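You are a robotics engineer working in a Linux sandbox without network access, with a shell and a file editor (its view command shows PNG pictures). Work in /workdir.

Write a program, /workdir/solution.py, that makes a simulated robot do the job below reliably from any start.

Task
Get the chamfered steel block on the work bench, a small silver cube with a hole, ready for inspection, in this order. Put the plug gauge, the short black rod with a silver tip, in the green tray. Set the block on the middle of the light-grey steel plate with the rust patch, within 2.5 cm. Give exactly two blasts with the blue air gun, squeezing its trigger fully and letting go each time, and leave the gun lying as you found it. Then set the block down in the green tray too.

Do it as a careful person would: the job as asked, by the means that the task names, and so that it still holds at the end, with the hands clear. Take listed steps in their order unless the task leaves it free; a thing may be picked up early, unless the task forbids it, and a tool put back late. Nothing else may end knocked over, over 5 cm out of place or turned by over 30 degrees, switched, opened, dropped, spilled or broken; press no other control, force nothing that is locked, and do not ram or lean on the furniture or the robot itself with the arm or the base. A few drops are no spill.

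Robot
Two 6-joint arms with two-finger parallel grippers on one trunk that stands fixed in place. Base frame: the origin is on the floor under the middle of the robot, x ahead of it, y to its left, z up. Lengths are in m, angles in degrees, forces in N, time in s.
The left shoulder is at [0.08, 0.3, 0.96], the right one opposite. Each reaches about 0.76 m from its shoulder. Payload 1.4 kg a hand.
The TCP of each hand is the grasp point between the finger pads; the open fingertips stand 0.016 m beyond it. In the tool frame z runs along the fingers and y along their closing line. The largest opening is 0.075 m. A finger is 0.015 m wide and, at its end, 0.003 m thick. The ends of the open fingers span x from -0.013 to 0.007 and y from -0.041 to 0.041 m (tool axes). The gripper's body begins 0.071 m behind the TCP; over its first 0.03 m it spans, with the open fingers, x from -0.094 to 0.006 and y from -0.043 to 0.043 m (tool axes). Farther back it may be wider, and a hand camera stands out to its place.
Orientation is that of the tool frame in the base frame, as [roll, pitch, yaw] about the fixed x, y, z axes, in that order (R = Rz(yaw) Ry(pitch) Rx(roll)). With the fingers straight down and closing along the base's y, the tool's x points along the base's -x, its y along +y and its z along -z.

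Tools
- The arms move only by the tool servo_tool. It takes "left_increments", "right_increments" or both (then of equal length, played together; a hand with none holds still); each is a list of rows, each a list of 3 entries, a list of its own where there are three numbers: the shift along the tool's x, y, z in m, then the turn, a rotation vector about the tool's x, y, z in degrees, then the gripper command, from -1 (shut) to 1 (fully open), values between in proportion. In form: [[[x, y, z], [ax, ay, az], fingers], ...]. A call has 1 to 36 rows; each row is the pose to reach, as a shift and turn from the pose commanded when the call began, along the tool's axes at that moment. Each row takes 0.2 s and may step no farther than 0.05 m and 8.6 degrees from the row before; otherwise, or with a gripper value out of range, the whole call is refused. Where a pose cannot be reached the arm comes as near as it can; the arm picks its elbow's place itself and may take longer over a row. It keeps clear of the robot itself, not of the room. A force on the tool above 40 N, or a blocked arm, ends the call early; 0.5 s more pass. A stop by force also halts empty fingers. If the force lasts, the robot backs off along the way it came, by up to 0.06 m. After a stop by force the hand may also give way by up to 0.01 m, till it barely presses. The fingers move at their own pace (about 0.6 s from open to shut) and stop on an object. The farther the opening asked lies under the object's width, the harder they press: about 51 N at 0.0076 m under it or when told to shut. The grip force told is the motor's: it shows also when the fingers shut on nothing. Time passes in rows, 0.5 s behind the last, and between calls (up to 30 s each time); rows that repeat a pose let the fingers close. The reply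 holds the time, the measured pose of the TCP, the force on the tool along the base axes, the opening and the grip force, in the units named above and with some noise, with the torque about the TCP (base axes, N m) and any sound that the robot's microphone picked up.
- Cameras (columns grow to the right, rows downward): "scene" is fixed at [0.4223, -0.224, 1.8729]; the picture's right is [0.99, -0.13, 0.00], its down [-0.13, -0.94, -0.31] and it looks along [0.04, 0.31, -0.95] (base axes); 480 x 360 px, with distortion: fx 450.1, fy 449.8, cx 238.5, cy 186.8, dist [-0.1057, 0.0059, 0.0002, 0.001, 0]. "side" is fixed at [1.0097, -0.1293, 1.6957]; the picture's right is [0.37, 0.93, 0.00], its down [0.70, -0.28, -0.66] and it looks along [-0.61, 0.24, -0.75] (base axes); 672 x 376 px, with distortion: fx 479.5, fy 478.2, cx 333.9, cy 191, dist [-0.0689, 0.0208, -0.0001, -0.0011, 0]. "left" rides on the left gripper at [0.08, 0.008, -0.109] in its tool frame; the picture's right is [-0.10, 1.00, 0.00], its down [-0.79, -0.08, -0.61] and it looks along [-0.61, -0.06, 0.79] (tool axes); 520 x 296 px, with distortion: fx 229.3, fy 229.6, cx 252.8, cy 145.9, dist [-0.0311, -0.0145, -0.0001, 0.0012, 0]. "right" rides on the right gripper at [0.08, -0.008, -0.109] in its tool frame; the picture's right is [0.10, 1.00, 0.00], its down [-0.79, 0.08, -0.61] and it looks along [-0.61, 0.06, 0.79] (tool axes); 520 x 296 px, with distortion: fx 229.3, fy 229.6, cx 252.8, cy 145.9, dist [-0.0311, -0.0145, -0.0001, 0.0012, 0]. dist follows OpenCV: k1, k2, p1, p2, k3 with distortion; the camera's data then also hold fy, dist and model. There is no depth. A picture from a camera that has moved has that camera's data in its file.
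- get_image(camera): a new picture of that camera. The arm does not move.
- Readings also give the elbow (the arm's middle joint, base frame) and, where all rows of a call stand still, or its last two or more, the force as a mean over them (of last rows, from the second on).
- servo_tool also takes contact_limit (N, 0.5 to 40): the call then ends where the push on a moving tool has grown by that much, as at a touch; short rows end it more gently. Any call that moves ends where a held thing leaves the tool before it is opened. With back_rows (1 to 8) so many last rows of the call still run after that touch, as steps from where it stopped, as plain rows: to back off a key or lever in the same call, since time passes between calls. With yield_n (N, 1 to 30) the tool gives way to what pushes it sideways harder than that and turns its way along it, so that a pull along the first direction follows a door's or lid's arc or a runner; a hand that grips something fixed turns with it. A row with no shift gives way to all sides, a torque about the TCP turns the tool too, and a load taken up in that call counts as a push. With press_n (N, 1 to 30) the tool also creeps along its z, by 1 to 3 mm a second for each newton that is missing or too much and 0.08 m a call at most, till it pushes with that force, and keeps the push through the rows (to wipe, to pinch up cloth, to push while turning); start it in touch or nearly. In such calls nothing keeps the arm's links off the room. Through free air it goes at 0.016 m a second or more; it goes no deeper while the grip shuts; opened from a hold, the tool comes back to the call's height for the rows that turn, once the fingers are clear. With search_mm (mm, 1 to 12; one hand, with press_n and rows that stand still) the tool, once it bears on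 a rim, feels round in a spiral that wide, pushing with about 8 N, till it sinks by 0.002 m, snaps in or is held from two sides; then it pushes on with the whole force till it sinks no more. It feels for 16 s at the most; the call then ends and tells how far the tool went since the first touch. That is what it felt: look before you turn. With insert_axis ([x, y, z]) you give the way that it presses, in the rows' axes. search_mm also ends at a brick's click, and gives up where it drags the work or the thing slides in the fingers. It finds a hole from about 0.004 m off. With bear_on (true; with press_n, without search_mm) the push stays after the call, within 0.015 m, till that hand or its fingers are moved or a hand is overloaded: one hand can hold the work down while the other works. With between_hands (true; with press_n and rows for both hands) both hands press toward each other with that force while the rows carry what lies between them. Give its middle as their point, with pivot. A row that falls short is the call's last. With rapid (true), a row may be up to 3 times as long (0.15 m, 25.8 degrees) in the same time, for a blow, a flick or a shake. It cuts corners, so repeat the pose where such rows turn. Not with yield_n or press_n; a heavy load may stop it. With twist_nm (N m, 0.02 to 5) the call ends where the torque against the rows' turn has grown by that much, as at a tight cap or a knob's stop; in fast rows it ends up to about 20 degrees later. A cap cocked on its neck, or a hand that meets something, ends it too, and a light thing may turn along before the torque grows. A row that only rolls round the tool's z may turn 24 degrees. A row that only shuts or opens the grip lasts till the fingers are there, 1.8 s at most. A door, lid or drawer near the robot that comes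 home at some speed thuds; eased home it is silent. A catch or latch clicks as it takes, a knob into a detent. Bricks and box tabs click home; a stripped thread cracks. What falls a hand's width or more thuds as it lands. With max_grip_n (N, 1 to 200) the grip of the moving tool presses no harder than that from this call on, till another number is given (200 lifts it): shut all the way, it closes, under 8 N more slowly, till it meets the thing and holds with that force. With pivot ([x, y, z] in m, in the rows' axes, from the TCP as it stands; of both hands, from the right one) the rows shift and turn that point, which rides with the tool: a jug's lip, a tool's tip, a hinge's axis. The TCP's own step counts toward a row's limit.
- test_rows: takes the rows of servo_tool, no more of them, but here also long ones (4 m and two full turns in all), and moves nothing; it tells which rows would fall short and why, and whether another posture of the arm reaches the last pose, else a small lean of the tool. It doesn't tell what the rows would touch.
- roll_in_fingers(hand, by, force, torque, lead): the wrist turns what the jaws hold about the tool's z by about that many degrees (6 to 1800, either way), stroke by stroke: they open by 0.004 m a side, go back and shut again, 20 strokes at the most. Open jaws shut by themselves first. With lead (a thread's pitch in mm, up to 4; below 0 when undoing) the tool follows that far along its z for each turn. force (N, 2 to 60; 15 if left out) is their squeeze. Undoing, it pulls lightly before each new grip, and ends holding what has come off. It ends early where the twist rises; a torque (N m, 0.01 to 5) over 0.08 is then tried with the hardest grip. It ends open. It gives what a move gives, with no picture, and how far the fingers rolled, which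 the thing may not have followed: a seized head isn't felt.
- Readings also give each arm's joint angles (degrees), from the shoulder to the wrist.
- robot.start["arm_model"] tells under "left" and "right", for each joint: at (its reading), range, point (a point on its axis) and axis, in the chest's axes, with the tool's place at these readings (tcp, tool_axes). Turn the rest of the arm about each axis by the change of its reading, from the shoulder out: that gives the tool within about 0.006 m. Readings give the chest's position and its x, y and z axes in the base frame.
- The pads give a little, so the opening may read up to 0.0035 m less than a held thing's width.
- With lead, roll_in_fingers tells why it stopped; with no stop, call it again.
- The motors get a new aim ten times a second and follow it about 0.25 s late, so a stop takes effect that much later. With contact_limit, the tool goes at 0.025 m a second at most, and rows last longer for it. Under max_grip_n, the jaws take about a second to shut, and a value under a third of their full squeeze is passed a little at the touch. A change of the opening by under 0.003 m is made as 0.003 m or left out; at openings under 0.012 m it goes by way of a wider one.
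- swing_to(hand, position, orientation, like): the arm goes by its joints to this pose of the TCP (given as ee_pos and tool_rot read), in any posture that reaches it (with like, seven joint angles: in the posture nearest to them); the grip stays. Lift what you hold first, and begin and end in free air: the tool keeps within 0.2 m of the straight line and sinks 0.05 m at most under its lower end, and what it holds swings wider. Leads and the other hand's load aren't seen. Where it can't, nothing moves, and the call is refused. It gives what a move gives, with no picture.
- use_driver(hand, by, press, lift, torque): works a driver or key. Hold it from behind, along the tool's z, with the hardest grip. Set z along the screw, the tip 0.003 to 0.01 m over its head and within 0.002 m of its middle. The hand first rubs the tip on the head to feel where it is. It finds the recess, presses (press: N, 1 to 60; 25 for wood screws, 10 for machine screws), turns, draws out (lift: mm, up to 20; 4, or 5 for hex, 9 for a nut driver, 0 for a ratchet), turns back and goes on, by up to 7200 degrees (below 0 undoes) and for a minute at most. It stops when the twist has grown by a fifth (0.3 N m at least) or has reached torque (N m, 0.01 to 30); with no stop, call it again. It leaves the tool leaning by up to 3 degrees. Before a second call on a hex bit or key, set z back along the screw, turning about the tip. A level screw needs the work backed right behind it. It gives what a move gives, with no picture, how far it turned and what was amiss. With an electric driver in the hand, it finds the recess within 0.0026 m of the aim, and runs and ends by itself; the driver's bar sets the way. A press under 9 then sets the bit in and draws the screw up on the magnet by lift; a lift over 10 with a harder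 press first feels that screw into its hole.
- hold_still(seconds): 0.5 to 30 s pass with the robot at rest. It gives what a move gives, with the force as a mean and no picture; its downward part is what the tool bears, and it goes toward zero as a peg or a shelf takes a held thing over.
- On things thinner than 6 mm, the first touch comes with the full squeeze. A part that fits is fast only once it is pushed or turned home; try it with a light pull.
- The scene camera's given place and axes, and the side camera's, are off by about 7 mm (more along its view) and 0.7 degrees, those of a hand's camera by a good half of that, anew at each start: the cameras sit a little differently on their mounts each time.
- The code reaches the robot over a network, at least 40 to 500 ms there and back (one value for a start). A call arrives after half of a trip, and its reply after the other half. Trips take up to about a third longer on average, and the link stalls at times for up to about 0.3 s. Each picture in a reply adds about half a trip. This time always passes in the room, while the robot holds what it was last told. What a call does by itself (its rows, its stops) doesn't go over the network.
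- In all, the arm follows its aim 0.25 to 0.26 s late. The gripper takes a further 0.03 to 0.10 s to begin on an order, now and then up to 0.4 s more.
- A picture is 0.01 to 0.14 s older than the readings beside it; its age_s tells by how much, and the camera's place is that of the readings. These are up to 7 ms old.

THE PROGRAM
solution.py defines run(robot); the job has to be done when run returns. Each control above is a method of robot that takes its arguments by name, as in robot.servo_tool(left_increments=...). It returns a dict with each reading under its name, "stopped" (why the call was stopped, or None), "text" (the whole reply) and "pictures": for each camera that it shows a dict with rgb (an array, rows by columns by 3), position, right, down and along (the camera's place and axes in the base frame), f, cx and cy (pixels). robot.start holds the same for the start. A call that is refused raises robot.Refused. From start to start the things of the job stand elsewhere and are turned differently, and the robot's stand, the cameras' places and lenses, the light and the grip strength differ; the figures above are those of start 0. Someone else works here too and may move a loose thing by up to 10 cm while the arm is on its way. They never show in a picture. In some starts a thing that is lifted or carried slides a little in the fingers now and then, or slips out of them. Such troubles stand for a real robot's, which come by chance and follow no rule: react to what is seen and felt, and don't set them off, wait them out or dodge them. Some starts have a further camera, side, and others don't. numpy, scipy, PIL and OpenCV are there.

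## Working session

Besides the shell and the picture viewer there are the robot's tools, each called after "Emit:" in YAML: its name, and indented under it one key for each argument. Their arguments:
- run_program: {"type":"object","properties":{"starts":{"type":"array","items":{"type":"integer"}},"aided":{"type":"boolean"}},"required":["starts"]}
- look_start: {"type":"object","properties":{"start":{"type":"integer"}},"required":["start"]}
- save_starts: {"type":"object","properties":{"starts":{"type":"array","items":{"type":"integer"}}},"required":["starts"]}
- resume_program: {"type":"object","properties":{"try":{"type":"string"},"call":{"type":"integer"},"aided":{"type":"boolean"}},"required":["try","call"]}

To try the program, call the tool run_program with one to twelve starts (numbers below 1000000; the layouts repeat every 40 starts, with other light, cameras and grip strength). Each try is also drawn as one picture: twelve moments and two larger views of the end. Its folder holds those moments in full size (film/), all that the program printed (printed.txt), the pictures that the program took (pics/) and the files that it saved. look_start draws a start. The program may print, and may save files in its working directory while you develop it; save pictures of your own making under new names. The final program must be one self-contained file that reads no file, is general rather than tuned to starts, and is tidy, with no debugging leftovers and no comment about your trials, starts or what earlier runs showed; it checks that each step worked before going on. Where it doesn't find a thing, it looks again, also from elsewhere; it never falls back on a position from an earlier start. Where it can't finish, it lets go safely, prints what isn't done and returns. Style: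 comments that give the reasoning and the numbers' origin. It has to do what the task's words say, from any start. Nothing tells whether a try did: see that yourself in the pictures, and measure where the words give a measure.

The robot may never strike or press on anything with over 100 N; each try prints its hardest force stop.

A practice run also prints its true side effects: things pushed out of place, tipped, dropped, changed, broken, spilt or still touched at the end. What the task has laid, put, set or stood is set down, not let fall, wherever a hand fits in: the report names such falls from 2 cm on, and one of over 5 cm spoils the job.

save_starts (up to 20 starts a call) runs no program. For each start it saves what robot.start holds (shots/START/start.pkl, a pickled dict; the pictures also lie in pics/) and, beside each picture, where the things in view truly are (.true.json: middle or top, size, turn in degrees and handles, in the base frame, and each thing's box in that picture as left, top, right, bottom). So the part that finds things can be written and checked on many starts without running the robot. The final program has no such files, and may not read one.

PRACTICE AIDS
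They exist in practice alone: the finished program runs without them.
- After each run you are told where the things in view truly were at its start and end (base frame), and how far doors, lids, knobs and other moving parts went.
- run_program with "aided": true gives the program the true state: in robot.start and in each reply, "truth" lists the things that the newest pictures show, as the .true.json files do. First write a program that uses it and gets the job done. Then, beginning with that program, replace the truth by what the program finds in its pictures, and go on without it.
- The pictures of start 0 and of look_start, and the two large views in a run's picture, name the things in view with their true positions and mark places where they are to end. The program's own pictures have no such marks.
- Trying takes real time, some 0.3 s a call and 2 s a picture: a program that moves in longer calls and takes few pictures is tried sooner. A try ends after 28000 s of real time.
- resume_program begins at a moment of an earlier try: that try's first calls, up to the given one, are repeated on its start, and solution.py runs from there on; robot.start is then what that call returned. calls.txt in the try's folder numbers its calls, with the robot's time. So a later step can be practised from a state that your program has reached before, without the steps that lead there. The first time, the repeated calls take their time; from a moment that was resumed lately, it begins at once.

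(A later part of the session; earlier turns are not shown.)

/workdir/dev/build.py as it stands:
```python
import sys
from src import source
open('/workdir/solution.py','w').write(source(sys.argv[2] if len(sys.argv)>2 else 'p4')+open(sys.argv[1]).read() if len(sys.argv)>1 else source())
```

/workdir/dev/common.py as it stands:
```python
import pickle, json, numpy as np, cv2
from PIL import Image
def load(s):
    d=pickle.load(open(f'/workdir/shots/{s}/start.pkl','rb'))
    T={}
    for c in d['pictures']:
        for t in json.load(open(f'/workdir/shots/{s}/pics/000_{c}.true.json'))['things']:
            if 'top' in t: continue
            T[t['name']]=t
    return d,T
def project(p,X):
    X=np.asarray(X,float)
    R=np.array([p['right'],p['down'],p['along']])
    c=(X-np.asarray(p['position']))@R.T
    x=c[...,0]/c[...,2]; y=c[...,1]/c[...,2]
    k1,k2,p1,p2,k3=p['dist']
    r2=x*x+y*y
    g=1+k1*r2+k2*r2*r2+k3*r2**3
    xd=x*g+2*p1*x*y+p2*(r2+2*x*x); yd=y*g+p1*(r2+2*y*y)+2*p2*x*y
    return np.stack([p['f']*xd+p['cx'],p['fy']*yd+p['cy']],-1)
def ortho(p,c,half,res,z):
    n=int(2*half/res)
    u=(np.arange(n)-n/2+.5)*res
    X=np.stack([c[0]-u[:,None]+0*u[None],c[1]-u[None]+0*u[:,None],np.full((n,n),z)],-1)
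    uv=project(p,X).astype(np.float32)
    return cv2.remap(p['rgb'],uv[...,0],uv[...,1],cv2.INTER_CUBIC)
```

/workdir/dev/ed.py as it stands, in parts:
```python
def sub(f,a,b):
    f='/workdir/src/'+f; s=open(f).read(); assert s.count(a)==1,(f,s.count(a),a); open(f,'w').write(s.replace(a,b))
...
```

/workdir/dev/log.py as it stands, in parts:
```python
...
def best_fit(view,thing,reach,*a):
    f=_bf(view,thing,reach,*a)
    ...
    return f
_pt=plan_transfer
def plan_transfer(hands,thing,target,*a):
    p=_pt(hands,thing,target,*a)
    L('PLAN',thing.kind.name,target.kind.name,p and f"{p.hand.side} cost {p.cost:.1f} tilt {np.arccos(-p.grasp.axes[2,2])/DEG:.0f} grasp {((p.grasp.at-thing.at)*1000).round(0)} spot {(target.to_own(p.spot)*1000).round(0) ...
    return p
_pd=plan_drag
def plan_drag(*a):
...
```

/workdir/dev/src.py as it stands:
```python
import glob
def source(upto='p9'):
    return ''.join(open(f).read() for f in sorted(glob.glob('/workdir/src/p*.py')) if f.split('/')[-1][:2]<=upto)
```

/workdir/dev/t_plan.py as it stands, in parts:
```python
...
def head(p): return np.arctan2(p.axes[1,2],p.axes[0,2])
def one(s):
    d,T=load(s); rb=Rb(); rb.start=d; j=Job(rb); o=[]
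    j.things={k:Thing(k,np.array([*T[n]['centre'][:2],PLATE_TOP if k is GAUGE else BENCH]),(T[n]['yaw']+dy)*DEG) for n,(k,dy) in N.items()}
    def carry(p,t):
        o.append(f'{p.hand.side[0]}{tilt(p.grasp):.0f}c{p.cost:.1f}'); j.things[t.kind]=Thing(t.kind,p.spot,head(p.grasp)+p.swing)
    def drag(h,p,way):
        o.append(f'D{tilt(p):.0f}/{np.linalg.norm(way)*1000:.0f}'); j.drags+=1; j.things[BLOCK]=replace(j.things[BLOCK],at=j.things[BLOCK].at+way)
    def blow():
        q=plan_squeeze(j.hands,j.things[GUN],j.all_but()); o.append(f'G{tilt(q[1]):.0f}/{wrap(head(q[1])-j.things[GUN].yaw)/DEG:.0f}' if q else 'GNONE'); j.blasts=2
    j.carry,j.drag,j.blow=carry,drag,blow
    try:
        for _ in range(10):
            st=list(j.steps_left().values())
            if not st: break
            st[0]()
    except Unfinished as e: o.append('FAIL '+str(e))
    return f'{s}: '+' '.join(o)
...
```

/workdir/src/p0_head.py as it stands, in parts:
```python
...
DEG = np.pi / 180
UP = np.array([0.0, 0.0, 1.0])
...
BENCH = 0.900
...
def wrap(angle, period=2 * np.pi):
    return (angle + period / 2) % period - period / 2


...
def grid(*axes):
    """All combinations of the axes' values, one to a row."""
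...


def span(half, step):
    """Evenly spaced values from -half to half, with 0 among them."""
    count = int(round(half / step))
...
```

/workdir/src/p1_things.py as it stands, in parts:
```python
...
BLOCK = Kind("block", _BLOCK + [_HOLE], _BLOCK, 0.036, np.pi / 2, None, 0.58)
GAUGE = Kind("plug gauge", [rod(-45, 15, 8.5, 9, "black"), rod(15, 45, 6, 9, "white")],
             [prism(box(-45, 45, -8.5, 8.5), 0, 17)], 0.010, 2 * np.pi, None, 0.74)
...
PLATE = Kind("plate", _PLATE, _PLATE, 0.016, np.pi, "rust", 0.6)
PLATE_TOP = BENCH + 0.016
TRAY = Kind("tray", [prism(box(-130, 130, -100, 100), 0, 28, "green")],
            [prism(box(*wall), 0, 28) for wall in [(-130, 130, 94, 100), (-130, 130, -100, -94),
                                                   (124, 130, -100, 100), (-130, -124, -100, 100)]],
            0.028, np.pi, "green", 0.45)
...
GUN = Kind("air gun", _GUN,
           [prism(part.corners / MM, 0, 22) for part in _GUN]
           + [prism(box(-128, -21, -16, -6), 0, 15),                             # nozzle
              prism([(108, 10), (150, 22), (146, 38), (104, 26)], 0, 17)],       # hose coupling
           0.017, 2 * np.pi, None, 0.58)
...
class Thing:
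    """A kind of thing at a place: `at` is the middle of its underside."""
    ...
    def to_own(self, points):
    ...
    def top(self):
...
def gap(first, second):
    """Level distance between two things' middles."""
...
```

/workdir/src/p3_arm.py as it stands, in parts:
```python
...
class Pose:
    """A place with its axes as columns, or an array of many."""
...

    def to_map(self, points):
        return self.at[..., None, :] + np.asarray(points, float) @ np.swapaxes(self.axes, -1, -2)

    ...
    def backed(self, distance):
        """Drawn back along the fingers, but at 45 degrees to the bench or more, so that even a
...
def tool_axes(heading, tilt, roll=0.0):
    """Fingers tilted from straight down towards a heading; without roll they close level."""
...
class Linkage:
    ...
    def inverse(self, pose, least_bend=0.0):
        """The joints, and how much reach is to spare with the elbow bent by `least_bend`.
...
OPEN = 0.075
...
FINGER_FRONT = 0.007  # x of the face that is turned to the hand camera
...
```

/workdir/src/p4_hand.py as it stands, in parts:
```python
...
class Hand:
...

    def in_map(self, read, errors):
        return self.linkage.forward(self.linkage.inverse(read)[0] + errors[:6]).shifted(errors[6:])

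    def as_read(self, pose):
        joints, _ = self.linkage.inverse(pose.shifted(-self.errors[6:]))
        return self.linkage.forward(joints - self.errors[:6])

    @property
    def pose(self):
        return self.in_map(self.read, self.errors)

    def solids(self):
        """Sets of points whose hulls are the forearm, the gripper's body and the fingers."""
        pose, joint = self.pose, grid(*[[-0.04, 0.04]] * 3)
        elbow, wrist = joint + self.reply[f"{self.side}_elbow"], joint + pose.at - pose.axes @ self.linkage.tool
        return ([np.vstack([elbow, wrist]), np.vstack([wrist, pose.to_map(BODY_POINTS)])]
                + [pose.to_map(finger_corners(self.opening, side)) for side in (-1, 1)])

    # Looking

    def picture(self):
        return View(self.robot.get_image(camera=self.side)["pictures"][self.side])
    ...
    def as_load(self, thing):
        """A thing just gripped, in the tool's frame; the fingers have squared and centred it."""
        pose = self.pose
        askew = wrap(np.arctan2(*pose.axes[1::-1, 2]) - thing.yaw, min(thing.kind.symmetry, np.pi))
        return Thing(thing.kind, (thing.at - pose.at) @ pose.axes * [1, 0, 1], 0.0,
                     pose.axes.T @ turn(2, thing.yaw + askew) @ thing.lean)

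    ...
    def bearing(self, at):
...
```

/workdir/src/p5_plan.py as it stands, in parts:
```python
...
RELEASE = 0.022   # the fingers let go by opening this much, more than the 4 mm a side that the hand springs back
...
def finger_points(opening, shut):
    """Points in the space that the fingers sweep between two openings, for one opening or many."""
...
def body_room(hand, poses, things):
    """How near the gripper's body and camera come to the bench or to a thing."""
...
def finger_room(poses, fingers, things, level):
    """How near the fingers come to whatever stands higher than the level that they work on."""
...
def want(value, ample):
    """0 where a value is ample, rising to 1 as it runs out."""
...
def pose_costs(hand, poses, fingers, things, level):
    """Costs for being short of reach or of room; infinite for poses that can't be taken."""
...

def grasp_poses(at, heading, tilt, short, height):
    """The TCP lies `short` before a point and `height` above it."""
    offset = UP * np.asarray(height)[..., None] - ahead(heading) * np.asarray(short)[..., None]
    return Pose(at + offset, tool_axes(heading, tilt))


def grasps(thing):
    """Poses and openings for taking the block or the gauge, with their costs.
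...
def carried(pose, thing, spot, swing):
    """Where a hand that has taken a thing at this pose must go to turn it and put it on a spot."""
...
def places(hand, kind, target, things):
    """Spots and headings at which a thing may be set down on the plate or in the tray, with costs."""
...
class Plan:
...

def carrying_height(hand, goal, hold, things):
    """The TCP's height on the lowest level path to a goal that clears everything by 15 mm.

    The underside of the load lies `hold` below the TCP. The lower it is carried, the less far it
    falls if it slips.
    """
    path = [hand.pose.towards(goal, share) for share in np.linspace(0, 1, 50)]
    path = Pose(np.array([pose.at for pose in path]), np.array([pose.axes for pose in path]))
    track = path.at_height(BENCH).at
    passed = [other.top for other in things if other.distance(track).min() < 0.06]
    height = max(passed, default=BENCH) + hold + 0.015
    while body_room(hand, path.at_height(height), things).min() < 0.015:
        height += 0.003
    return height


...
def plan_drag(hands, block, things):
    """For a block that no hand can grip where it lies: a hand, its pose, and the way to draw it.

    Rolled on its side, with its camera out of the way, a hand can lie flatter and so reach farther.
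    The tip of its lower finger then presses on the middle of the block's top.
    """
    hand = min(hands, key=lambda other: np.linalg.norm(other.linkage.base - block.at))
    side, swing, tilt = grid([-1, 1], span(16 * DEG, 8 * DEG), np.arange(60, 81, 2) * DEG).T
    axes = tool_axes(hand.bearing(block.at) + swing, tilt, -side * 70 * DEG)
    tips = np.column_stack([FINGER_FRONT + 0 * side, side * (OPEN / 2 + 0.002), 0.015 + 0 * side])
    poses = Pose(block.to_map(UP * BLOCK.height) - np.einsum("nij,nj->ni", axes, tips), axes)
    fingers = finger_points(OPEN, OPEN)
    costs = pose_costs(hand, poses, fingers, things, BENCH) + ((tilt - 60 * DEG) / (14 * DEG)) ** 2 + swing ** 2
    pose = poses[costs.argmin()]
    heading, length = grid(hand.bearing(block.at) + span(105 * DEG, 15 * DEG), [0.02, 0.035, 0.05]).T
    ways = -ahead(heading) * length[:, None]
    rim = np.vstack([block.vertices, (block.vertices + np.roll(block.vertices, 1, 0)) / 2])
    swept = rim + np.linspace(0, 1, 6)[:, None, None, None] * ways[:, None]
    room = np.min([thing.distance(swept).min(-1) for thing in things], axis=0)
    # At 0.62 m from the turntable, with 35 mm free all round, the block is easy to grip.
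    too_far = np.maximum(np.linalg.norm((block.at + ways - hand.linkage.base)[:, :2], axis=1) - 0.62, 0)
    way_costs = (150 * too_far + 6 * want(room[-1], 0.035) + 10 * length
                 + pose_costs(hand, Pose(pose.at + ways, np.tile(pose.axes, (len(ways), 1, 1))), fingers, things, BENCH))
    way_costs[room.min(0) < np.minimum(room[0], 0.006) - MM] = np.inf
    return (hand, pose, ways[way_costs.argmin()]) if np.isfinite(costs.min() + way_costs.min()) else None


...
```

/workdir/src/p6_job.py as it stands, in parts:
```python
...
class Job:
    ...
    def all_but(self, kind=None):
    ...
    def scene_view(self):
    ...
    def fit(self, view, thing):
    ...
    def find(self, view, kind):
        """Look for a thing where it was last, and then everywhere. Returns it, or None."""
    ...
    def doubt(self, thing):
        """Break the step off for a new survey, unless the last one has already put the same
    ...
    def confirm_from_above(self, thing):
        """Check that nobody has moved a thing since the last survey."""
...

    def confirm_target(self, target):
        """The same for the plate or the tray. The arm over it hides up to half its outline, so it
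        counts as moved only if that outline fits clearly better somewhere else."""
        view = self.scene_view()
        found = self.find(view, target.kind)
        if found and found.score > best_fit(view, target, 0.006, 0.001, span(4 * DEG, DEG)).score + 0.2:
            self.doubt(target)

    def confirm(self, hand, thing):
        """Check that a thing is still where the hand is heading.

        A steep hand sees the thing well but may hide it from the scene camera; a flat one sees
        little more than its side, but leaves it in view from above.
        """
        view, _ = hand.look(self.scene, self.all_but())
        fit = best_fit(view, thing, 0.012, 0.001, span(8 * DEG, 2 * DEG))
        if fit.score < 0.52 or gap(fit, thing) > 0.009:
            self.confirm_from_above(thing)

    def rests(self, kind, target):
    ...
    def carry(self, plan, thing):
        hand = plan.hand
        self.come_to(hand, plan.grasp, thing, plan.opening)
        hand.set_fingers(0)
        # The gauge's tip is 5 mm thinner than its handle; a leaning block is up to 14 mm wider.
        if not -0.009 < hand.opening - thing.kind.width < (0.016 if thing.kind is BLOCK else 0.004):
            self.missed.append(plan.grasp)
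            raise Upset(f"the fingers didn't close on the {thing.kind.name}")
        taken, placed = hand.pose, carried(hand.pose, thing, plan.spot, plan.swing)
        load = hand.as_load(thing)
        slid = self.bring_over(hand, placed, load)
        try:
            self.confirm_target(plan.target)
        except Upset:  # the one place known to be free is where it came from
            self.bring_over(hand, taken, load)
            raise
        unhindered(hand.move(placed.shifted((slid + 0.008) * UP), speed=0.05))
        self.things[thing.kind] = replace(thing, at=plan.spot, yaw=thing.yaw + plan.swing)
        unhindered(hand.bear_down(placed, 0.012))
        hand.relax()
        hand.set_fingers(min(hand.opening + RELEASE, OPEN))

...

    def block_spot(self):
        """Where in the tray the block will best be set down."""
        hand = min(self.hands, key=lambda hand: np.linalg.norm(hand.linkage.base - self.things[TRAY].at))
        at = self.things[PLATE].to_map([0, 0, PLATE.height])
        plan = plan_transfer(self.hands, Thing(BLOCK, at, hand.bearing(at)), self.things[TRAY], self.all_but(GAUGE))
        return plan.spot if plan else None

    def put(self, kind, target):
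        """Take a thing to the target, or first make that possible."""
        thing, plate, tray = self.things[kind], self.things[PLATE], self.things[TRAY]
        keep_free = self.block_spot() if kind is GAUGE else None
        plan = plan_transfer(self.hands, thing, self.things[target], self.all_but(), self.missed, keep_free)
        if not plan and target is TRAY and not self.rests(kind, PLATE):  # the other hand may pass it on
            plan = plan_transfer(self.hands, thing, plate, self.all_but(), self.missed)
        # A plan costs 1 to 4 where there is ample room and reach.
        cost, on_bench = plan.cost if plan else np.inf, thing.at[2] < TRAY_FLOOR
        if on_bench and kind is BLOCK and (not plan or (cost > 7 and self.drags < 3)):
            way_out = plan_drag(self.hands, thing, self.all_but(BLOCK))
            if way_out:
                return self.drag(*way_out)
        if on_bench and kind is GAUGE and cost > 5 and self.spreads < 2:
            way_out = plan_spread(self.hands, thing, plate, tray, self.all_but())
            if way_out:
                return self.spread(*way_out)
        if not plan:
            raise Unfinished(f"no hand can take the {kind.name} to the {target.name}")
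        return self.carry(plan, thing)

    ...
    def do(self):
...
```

```bash
cd /workdir/dev; cp -r ../src src_bak3; cat ed.py; cat > /tmp/e2.py <<'EOF'
from ed import *
s=open('/workdir/src/p5_plan.py').read()
a=s.index('def plan_transfer('); b=s.index('def carrying_height(')
new='''def transfers(hands, thing, target, things, missed=()):
    """For each hand, and each place on the target that it can reach, the best plan to get there.

    The hand keeps its tilt on the way, so that the thing lands as flat as it lay.
    """
    others = [other for other in things if other.kind is not thing.kind]
    poses, openings, grasp_costs = grasps(thing)
    for miss in missed:  # a grasp that has missed would miss again
        apart = sum(np.linalg.norm(poses.backed(back).at - miss.backed(back).at, axis=1) for back in (0, 0.05))
        grasp_costs = grasp_costs + 2 * want(apart, 0.03)
    # Grasps of the same tilt and height get to the same places, so the best of each sort will do.
    _, sorts = np.unique(np.round(poses.axes[:, 2, 2] + 1j * (poses.at[:, 2] - thing.at[2]), 4), return_inverse=True)
    closing = finger_points(openings, np.where(thing.kind is BLOCK, BLOCK.width, 0.012))
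    releasing = finger_points(thing.kind.width + RELEASE, thing.kind.width)
    plans = []
    for hand in hands:
        costs = grasp_costs + pose_costs(hand, poses, closing, others, thing.at[2])
        spots, headings, spot_costs = places(hand, thing.kind, target, others)
        if target.kind is PLATE:
            # The hand on the tray's side has to take it up again, so leave it square to that hand.
            next_hand = nearest(hands, next(other for other in others if other.kind is TRAY))
            askew = wrap(headings - next_hand.bearing(spots), np.pi / 2 if thing.kind is BLOCK else np.pi)
            spot_costs = spot_costs + 3 * askew ** 2
        totals, best = np.full(len(spots), np.inf), {}
        for grasp in sorted((np.where(sorts == sort, costs, np.inf).argmin() for sort in set(sorts)), key=costs.item):
            swings = headings - poses[grasp].heading
            tried = np.flatnonzero(costs[grasp] + spot_costs < totals)
            ends = carried(poses[grasp], thing, spots[tried], swings[tried])
            end_costs = costs[grasp] + spot_costs[tried] + pose_costs(hand, ends, releasing, others, spots[0, 2])
            for place, cost in zip(tried, end_costs):
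                if cost < totals[place]:
                    totals[place] = cost
                    best[place] = Plan(cost, hand, poses[grasp], openings[grasp], target, spots[place], swings[place])
        plans += best.values()
    return plans


def leave_room(plans, later):
    """Add to each plan what it will cost the best of the later ones to stay well away from its spot."""
    spots, costs = np.array([plan.spot for plan in later]), np.array([plan.cost for plan in later])
    for plan in plans:
        plan.cost += (costs + 30 * want(np.linalg.norm(spots - plan.spot, axis=1), 0.10)).min() - costs.min()


'''
open('/workdir/src/p5_plan.py','w').write(s[:a]+new+s[b:])
sub('p5_plan.py','''def grasp_poses(at''','''def nearest(hands, thing):
    return min(hands, key=lambda hand: np.linalg.norm(hand.linkage.base - thing.at))


def grasp_poses(at''')
sub('p5_plan.py','''    hand = min(hands, key=lambda other: np.linalg.norm(other.linkage.base - block.at))
''','''    hand = nearest(hands, block)
''')
sub('p3_arm.py','''    def to_map(self, points):
        return self.at[...''','''    @property
    def heading(self):
        """The way that the fingers point, seen from above."""
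        return np.arctan2(self.axes[..., 1, 2], self.axes[..., 0, 2])

    def to_map(self, points):
        return self.at[...''')
sub('p4_hand.py','wrap(np.arctan2(*pose.axes[1::-1, 2]) - thing.yaw','wrap(pose.heading - thing.yaw')
s=open('/workdir/src/p6_job.py').read()
a=s.index('    def block_spot('); b=s.index('        # A plan costs 1 to 4')
new='''    def plan(self, thing, target):
        plans = transfers(self.hands, thing, target, self.all_but(), self.missed)
        if thing.kind is GAUGE and target.kind is TRAY:  # the block has to go in there as well
            at = self.things[PLATE].to_map([0, 0, PLATE.height])
            block = Thing(BLOCK, at, nearest(self.hands, target).bearing(at))
            later = transfers(self.hands, block, target, self.all_but(GAUGE))
            if later:
                leave_room(plans, later)
        return min(plans, key=lambda plan: plan.cost, default=None)

    def put(self, kind, target):
        """Take a thing to the target, or first make that possible."""
        thing, plate, tray = self.things[kind], self.things[PLATE], self.things[TRAY]
        plan = self.plan(thing, self.things[target])
        if not plan and target is TRAY and not self.rests(kind, PLATE):  # the other hand may pass it on
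            plan = self.plan(thing, plate)
'''
open('/workdir/src/p6_job.py','w').write(s[:a]+new+s[b:])
sub('p6_job.py','''    def confirm_target(self, target):
        """The same for the plate or the tray. The arm over it hides up to half its outline, so it
        counts as moved only if that outline fits clearly better somewhere else."""
        view = self.scene_view()
        found = self.find(view, target.kind)
        if found and found.score > best_fit(view, target, 0.006, 0.001, span(4 * DEG, DEG)).score + 0.2:
            self.doubt(target)
''','''    def confirm_half_hidden(self, thing):
        """The same where an arm hides much of the thing's outline: it counts as moved only if
        that outline fits clearly better somewhere else."""
        view = self.scene_view()
        found = self.find(view, thing.kind)
        if found and found.score > best_fit(view, thing, 0.006, 0.001, span(4 * DEG, DEG)).score + 0.2:
            self.doubt(thing)
''')
sub('p6_job.py','self.confirm_target(plan.target)','self.confirm_half_hidden(plan.target)')
sub('p6_job.py','''        A steep hand sees the thing well but may hide it from the scene camera; a flat one sees
        little more than its side, but leaves it in view from above.
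        """''','''        A steep hand sees it well. A flat one sees little more than its side, which scores from
        0.3 to 0.5, while the bare bench stays under 0.3. The scene camera has the last word.
        """''')
sub('p6_job.py','''        if fit.score < 0.52 or gap(fit, thing) > 0.009:
            self.confirm_from_above(thing)''','''        if 0.3 < fit.score < 0.52:
            self.confirm_half_hidden(thing)
        elif fit.score < 0.52 or gap(fit, thing) > 0.009:
            self.confirm_from_above(thing)''')
s=open('log.py').read()
s=s.replace('''_pt=plan_transfer
def plan_transfer(hands,thing,target,*a):
    p=_pt(hands,thing,target,*a)''','''_pt=Job.plan
def _plan(j,thing,target):
    p=_pt(j,thing,target)''').replace('_pd=plan_drag','Job.plan=_plan\n_pd=plan_drag')
open('log.py','w').write(s)
s=open('t_plan.py').read()
s=s.replace("c{p.cost:.1f}')","c{p.cost:.1f}'+(str((p.target.to_own(p.spot)[:2]*1000).round().astype(int)).replace(' ','_') if len(sys.argv)>1 else ''))")
open('t_plan.py','w').write(s)
EOF
PYTHONPATH=. python3 /tmp/e2.py; time python3 t_plan.py 4 0 10 25
```

```text
def sub(f,a,b):
    f='/workdir/src/'+f; s=open(f).read(); assert s.count(a)==1,(f,s.count(a),a); open(f,'w').write(s.replace(a,b))
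def cut(f,a,b,new=''):
    f='/workdir/src/'+f; s=open(f).read(); i=s.index(a); j=s.index(b,i); open(f,'w').write(s[:i]+new+s[j:])
4: l55c11.7[45_45] r55c3.6[_0_-4] G30/35 l58c4.6[75__0] | 0: l30c0.8[-45__45] r44c0.5[0_0] G30/35 l30c0.7[60_30] | 10: l48c1.8[-45_-45] D80/50 D68/50 D60/50 r52c1.9[0_0] G44/35 l48c1.8[-15__15] | 25: l40c1.0[-45__45] l58c6.1[0_0] G35/35 l40c1.0[60_30]
real	0m13.578s
user	0m20.893s
sys	0m0.495s
```

```bash
cd /workdir/dev; sed -e 's/^def one(s):/def one(s):\n    rng=np.random.default_rng(s); s%=40/' -e 's/^    def carry(p,t):/    for h in j.hands: h.errors[:6]=rng.normal(0,2*DEG,6); h.errors[6:8]=rng.normal(0,.006,2)\n    def carry(p,t):/' -e 's/Thing(t.kind,p.spot,head(p.grasp)+p.swing)/Thing(t.kind,p.spot+[*rng.normal(0,.005,2),0],head(p.grasp)+p.swing+rng.normal(0,.1))/' t_plan.py > t_mc.py; time python3 t_mc.py 4 44 84 124 164 204 244 284 324 364 404 444 | tr '|' '\n'; time python3 t_mc.py $(seq 40 119) | tr '|' '\n' | grep -E 'FAIL|NONE|c[0-9][0-9]\.|c[6-9]\.'
```

```text
4: l55c14.1[45_45] r55c3.8[_0_-4] G30/35 l58c5.0[75__0] 
 4: l55c12.6[45_45] r55c3.2[_0_-4] G30/35 l58c4.6[75__0] 
 4: l55c10.0[45_45] r55c3.2[_0_-4] G30/35 l58c4.2[75__0] 
 4: l55c14.9[60_45] r55c2.9[0_0] G30/35 l58c10.7[75__0] 
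 4: l55c12.5[45_45] r55c4.1[_0_-4] G30/35 l58c7.1[75__0] 
 4: l55c15.4[60_45] r55c2.7[0_0] G30/35 l58c6.6[75__0] 
 4: l52c9.3[45_45] r58c4.9[0_0] G30/35 l58c4.5[_75_-15] 
 4: l55c11.0[45_45] r55c2.8[0_0] G30/35 l58c4.5[75__0] 
 4: l55c10.3[45_45] r58c4.7[0_0] G30/35 l58c5.2[_75_-15] 
 4: l55c12.7[45_45] r55c2.6[0_0] G30/35 l58c5.7[75__0] 
 4: l55c11.5[45_45] r55c3.6[_0_-4] G30/35 l58c5.6[75__0] 
 4: l55c12.5[45_45] r58c5.2[0_0] G30/35 l58c4.5[75__0]
 4: l55c12.6[45_45] r55c3.2[_0_-4] G30/35 l58c4.6[75__0] 
 10: l48c1.8[-45_-45] FAIL no hand can take the block to the plate 
 15: l35c1.1[-30__45] l58c6.1[0_0] G40/35 l30c1.0[60_30] 
 25: l40c1.0[-45__45] l58c6.4[0_0] G35/35 l40c1.0[60_30] 
 29: l44c1.7[-45_-45] FAIL no hand can take the block to the plate 
 4: l55c10.0[45_45] r55c3.2[_0_-4] G30/35 l58c4.2[75__0] 
 25: l40c1.0[-45__45] l58c6.8[0_0] G35/35 l40c1.0[60_30] 
 29: l48c1.8[-45_-45] FAIL no hand can take the block to the plate 
 32: l40c1.1[_45_-45] r48c6.1[0_0] G35/35 l35c0.9[-60_-30] 
real	0m12.975s
user	0m24.852s
sys	0m0.719s

real	4m9.655s
user	8m6.997s
sys	0m2.739s
```

```bash
cd /workdir/dev; cat > t_reach.py <<'EOF'
import sys
from src import source
exec(source('p9'))
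from common import load
N={'steel plate':(PLATE,90),'green tray':(TRAY,0),'air blow gun':(GUN,-2),'plug gauge':(GAUGE,180),'chamfered steel block':(BLOCK,0)}
class Rb: pass
rs=[]
for s in range(40):
    d,T=load(s); c=np.array(T['chamfered steel block']['centre'][:2]); rs.append((round(min(np.linalg.norm(c-[.08,y]) for y in (.3,-.3)),3),s))
print(sorted(rs)[-12:])
for s in (10,29):
    d,T=load(s); rb=Rb(); rb.start=d; j=Job(rb)
    j.things={k:Thing(k,np.array([*T[n]['centre'][:2],PLATE_TOP if k is GAUGE else BENCH]),(T[n]['yaw']+dy)*DEG) for n,(k,dy) in N.items()}
    block=j.things[BLOCK]; hand=nearest(j.hands,block); print(hand.linkage.base,hand.linkage.lengths,hand.linkage.tool,hand.linkage.ranges.T/DEG)
    for roll in (70,90):
      for swing in (0,-8,8):
        o=[]
        for tilt in (72,76,80,84,88):
            side=np.array([-1,1]); axes=tool_axes(hand.bearing(block.at)+swing*DEG+0*side,tilt*DEG+0*side,-side*roll*DEG)
            tips=np.column_stack([FINGER_FRONT+0*side,side*(OPEN/2+0.002),0.015+0*side])
            poses=Pose(block.to_map(UP*BLOCK.height)-np.einsum('nij,nj->ni',axes,tips),axes)
            jt,sp=hand.linkage.inverse(poses,13*DEG)
            o.append(f"{tilt}: {(sp*1000).round()} body {(body_room(hand,poses,j.all_but(BLOCK))*1000).round()} blk {(finger_room(poses,finger_points(OPEN,OPEN),[block],BENCH)*1000).round(1)}")
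        print(s,roll,swing,' | '.join(o))
EOF
python3 t_reach.py; grep -h -A14 'DRAG right tilt 80' ../runs/032_start50/log.txt ../runs/032_start69/log.txt | cut -c1-130
```

```text
[(np.float64(0.663), 8), (np.float64(0.666), 37), (np.float64(0.674), 25), (np.float64(0.676), 36), (np.float64(0.679), 39), (np.float64(0.68), 21), (np.float64(0.689), 15), (np.float64(0.702), 17), (np.float64(0.713), 24), (np.float64(0.714), 30), (np.float64(0.751), 10), (np.float64(0.753), 29)]
[ 0.06   -0.3     0.9599] [0.26399254 0.25218789 0.07400163] [ 4.39681999e-02 -1.22479750e-05  1.66286099e-01] [[-148.          -88.          -11.76194646  -74.23805354  -88.
  -118.        ]
 [ 173.          118.          161.23805354  101.76194646   88.
   118.        ]]
10 70 0 72: [-24. -24.] body [48. 57.] blk [0.1 0.1] | 76: [-12. -12.] body [38. 49.] blk [0.2 0.2] | 80: [-2. -2.] body [29. 40.] blk [0.3 0.3] | 84: [7. 7.] body [20. 31.] blk [-0.4 -1. ] | 88: [13. 13.] body [10. 23.] blk [-1.7 -1.7]
10 70 -8 72: [-20. -32.] body [39. 58.] blk [0.1 0.1] | 76: [ -8. -20.] body [32. 50.] blk [0.2 0.2] | 80: [  2. -10.] body [27. 42.] blk [0.3 0.3] | 84: [11. -2.] body [19. 34.] blk [-1. -1.] | 88: [17.  5.] body [10. 25.] blk [-2.3 -2.4]
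10 70 8 72: [-32. -20.] body [51. 51.] blk [0.1 0.1] | 76: [-20.  -8.] body [45. 46.] blk [0.2 0.2] | 80: [-10.   2.] body [37. 37.] blk [0.3 0.3] | 84: [-2. 11.] body [26. 27.] blk [-0.4 -0.4] | 88: [ 5. 17.] body [16. 16.] blk [-1.7 -1.7]
10 90 0 72: [-17. -17.] body [42. 48.] blk [0.2 0.2] | 76: [-7. -7.] body [36. 43.] blk [0.2 0.2] | 80: [1. 2.] body [30. 37.] blk [0.3 0.3] | 84: [8. 8.] body [23. 29.] blk [-0.8 -0.8] | 88: [14. 14.] body [15. 21.] blk [-1.9 -1.9]
10 90 -8 72: [-10. -29.] body [42. 47.] blk [0.2 0.2] | 76: [ -0. -18.] body [36. 39.] blk [0.2 0.2] | 80: [  8. -10.] body [31. 31.] blk [0.3 0.3] | 84: [15. -3.] body [23. 24.] blk [-1.2 -1.2] | 88: [21.  2.] body [15. 19.] blk [-2.9 -2.9]
10 90 8 72: [-29. -10.] body [42. 45.] blk [0.2 0.2] | 76: [-18.  -0.] body [36. 39.] blk [0.2 0.2] | 80: [-10.   8.] body [31. 33.] blk [0.3 0.3] | 84: [-3. 15.] body [23. 26.] blk [-0.6 -0.6] | 88: [ 2. 21.] body [15. 16.] blk [-1.9 -1.9]
[ 0.0599 -0.3002  0.9599] [0.26399343 0.25214744 0.0740296 ] [ 4.40683000e-02 -4.94639994e-05  1.66325397e-01] [[-148.          -88.          -11.78045577  -74.21954423  -88.
  -118.        ]
 [ 173.          118.          161.21954423  101.78045577   88.
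   118.        ]]
29 70 0 72: [-25. -25.] body [34. 56.] blk [0.1 0.1] | 76: [-14. -14.] body [25. 48.] blk [0.2 0.2] | 80: [-4. -4.] body [18. 40.] blk [0.3 0.3] | 84: [5. 5.] body [14. 31.] blk [-0.4 -0.4] | 88: [12. 12.] body [ 9. 22.] blk [-1.7 -1.7]
29 70 -8 72: [-21. -34.] body [31. 56.] blk [0.1 0.1] | 76: [-10. -22.] body [22. 48.] blk [0.2 0.2] | 80: [  0. -12.] body [12. 40.] blk [0.3 0.3] | 84: [ 9. -3.] body [ 3. 30.] blk [-0.4 -0.4] | 88: [16.  3.] body [-6. 21.] blk [-1.7 -1.7]
29 70 8 72: [-34. -21.] body [47. 59.] blk [0.1 0.1] | 76: [-22. -10.] body [39. 51.] blk [0.2 0.2] | 80: [-12.   0.] body [29. 43.] blk [0.3 0.3] | 84: [-3.  9.] body [20. 35.] blk [-0.4 -0.4] | 88: [ 3. 16.] body [10. 26.] blk [-1.7 -1.7]
29 90 0 72: [-19. -19.] body [42. 36.] blk [0.2 0.2] | 76: [-9. -9.] body [37. 28.] blk [0.2 0.2] | 80: [-0. -0.] body [31. 20.] blk [0.3 0.3] | 84: [7. 7.] body [23. 12.] blk [-0.6 -0.6] | 88: [12. 12.] body [15.  5.] blk [-1.9 -1.9]
29 90 -8 72: [-12. -30.] body [42. 40.] blk [0.2 0.2] | 76: [ -2. -20.] body [36. 32.] blk [0.2 0.2] | 80: [  7. -11.] body [30. 24.] blk [0.3 0.3] | 84: [14. -5.] body [23. 15.] blk [-0.6 -0.6] | 88: [19.  0.] body [15.  5.] blk [-1.9 -1.9]
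29 90 8 72: [-30. -12.] body [42. 36.] blk [0.2 0.2] | 76: [-20.  -2.] body [36. 31.] blk [0.2 0.2] | 80: [-11.   7.] body [30. 27.] blk [0.3 0.3] | 84: [-5. 14.] body [25. 24.] blk [-0.6 -0.6] | 88: [ 0. 19.] body [16. 20.] blk [-1.9 -1.9]
DRAG right tilt 80 xz [-0.16  0.93 -0.34] way [-48.  14.  -0.]
  move r t111.1 at [ 752.5 -110.7 1073.3] tilt 79.7 lead [ 3.  3. -3.] op 75.0  err [-3.1 -3.3  3.7] 0.4
  move r t112.1 at [ 757.3 -107.3 1059.3] tilt 81.0 lead [  1.   2. -12.] op 75.0  err [1.6 0.2 9.7] 1.1
 look True [-1.4  2.5 -2.7] [-2.  2.  3.]
 fit block [-2.  1.  0.] 2 s0.78
  move r t115.1 at [ 785.7  -99.5 1015.6] tilt 80.3 lead [  3.  -2. -10.] op 75.0  err [-1.6  4.5 -2.2] 0.4
 look True [0.7 3.3 1.1] [-1.  1.  2.]
 fit block [-3.  1.  0.] 4 s0.66
  move r t118.0 at [ 801.1 -102.  1003.2] tilt 79.8 lead [ 2. -3. -8.] op 75.0  err [ 1.2  0.6 -1.9] 0.3
  move r t118.7 at [ 807.6 -101.   996.1] tilt 79.8 lead [ 2. -3. -8.] op 75.0  err [-0.8  0.7 -0.5] 0.3
  move r t119.7 at [ 816.9 -101.2  989.5] tilt 79.9 lead [ 1. -3. -8.] op 75.0  err [ 1.5 -0.2 -0.1] 0.2
  move r t120.6 at [ 816.9 -101.   979. ] tilt 81.1 lead [-0. -3. -9.] op 74.9  err [ 1.5 -0.1  1.6] 1.2
  move r t121.6 at [ 817.2 -100.9  978.3] tilt 81.5 lead [ -2.  -3. -21.] op 74.9  err [ 1.8  0.  11.3] 1.5
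  move r t122.5 at [ 817.  -101.1  977.8] tilt 81.6 lead [ -3.  -3. -32.] op 74.9  err [ 1.6 -0.2 11.5] 1.7
  move r t123.5 at [ 816.8 -100.4  977. ] tilt 81.6 lead [ -4.  -3. -43.] op 74.7  err [ 1.4  0.5 11.2] 1.6
--
DRAG right tilt 80 xz [-0.21  0.92 -0.34] way [-48. -15.  -0.]
  move r t96.0 at [ 726.4  -82.3 1077.5] tilt 80.0 lead [ 2.  4. -5.] op 75.0  err [-1.4 -3.   7.8] 0.6
  move r t97.0 at [ 729.2  -77.6 1055.9] tilt 80.5 lead [  1.   2. -11.] op 75.0  err [1.4 1.7 6.3] 0.5
 look True [-0.9  2.7 -3.5] [ 1.  2. -7.]
 fit block [-2.  0.  0.] 4 s0.67
  move r t100.5 at [ 757.5  -70.8 1016.2] tilt 80.4 lead [ 3. -2. -9.] op 75.0  err [-1.7  3.5 -1.6] 0.5
 look True [-0.5  3.7 -0.1] [ 1.  2. -7.]
 fit block [-4.  1.  0.] 4 s0.55
  move r t103.5 at [ 772.1  -72.5 1003.1] tilt 80.0 lead [ 2. -1. -8.] op 75.0  err [ 0.3 -0.1 -2. ] 0.1
  move r t104.4 at [780.8 -71.1 996.1] tilt 80.0 lead [ 2. -1. -7.] op 75.0  err [ 0.6 -0.1 -0.5] 0.1
  move r t105.3 at [786.8 -69.2 985.5] tilt 79.6 lead [ 2. -2. -3.] op 75.0  err [-0.3  0.6 -4. ] 0.4
  move r t106.1 at [787.9 -69.8 992.1] tilt 80.1 lead [ 1. -2. -6.] op 75.0  err [0.8 0.1 2.6] 0.2
  move r t107.2 at [787.3 -69.4 977.7] tilt 79.5 lead [ 1. -2. -3.] op 75.0  err [ 0.2  0.5 -2.4] 0.5
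  move r t108.2 at [789.2 -69.4 977.3] tilt 81.6 lead [ -1.  -3. -15.] op 74.9  err [ 2.1  0.5 11.6] 1.6
  move r t109.2 at [789.2 -69.8 976.7] tilt 82.4 lead [ -2.  -3. -26.] op 74.7  err [ 2.1  0.1 11.4] 2.4
```

```bash
cd /workdir/dev; cat > /tmp/e3.py <<'EOF'
from ed import *
sub('p5_plan.py','''    The tip of its lower finger then presses on the middle of the block's top.
''','''    The tip of its lower finger then presses on the middle of the block's top, or just short of it:
    pressed and drawn at its near edge, the block would tip over.
''')
sub('p5_plan.py','''    side, swing, tilt = grid([-1, 1], span(16 * DEG, 8 * DEG), np.arange(60, 81, 2) * DEG).T
''','''    side, swing, tilt, short = grid([-1, 1], span(16 * DEG, 8 * DEG), np.arange(60, 85, 2) * DEG, [0, 0.006]).T
''')
sub('p5_plan.py','''side * (OPEN / 2 + 0.002), 0.015 + 0 * side])''','''side * (OPEN / 2 + 0.002), 0.015 + short])''')
sub('p5_plan.py','''    costs = pose_costs(hand, poses, fingers, things, BENCH) + ((tilt - 60 * DEG) / (14 * DEG)) ** 2 + swing ** 2
''','''    costs = (pose_costs(hand, poses, fingers, things, BENCH) + ((tilt - 60 * DEG) / (14 * DEG)) ** 2
             + swing ** 2 + 500 * short)
''')
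EOF
PYTHONPATH=. python3 /tmp/e3.py; time python3 t_mc.py $(seq 10 40 410) $(seq 29 40 429) | tr '|' '\n'; python3 build.py log.py p9
```

```text
10: l48c1.7[-45_-45] D84/50 D70/50 D60/50 r52c2.1[0_0] G44/35 l48c1.7[-15__15] 
 10: l48c1.8[-45_-45] FAIL no hand can take the block to the plate 
 10: l44c1.6[-45_-45] D82/50 D68/50 D60/50 r48c1.8[0_0] G44/35 l44c1.5[-15__15] 
 10: l48c1.8[-45_-45] D84/50 D70/50 D60/50 r52c2.1[0_0] G44/35 l48c1.8[-15__30] 
 10: l44c1.7[-45_-45] D84/50 D70/50 D60/50 r52c2.0[0_0] G44/35 l48c1.7[_60_-15] 
 10: l48c1.9[__0_-45] D82/50 D68/50 D60/50 r52c1.9[0_0] G44/35 l48c1.8[-15__30] 
 10: l44c1.7[-45_-45] D84/50 D70/50 D60/50 r52c2.0[0_0] G44/35 l48c1.7[_60_-30] 
 10: l44c1.7[-45_-45] D84/50 D70/50 D60/50 r52c1.9[0_0] G44/35 l44c1.6[-15__30] 
 10: l48c1.9[__0_-45] D82/50 D68/50 D60/50 r48c1.8[0_0] G44/35 l48c1.8[-15__15] 
 10: l48c1.7[-45_-45] D84/50 D70/50 D60/50 r52c2.0[0_0] G44/35 l48c1.8[_60_-30] 
 10: l44c1.6[-45_-45] D84/50 D72/50 D62/50 r52c2.3[0_0] G44/35 l48c1.8[_60_-30] 
 29: l44c1.7[-45_-45] D84/50 D68/50 r52c2.4[0_0] G44/35 l48c1.8[-30__15] 
 29: l44c1.7[-45_-45] D84/50 D68/50 r52c2.5[0_0] G44/35 l44c1.7[-15__30] 
 29: l48c1.8[-45_-45] D84/50 D70/50 r55c2.8[0_0] G44/35 l48c1.9[-15__30] 
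 29: l44c1.6[-45_-45] D80/50 D66/50 r52c1.8[0_0] G40/35 l48c1.8[-15__15] 
 29: l48c2.0[__0_-45] D80/50 D68/50 r52c1.9[0_0] G40/35 l48c1.8[-15__15] 
 29: l48c2.0[__0_-45] D84/50 D68/50 r52c2.3[0_0] G44/35 l48c1.8[-30__15] 
 29: l44c1.6[-45_-45] D84/50 D68/50 r52c2.3[0_0] G44/35 l44c1.4[_45_-30] 
 29: l44c1.7[-45_-45] D84/50 D72/50 r55c3.2[0_0] G44/35 l48c1.9[-15__30] 
 29: l48c2.1[__0_-45] D84/50 D68/50 r52c2.4[0_0] G44/35 l48c1.9[-15__15] 
 29: l48c1.8[-45_-45] D84/50 D70/50 r55c2.6[0_0] G44/35 l48c1.8[-15__15] 
 29: l48c2.0[__0_-45] D84/50 D70/50 r55c2.7[0_0] G44/35 l48c1.8[-15__15]
real	1m4.904s
user	1m58.400s
sys	0m0.800s
```

```bash
cd /workdir/dev; python3 -c "
import numpy as np
rng=np.random.default_rng(50)
for h in 'lr': print(rng.normal(0,2,6).round(1),rng.normal(0,6,2).round(1))"; for s in 50 69; do grep -m1 SURVEY ../runs/032_start$s/log.txt | sed 's/.*| block/block/'; done
```

```text
[ 1.  -1.   1.3 -2.8  3.3 -0.4] [3.2 4.7]
[ 0.5  0.4 -2.7 -0.4 -1.1  0. ] [-16.2  -9.3]
block [ 824. -107.  900.] 51 s0.79
block [796. -76. 900.] 29 s0.80
```

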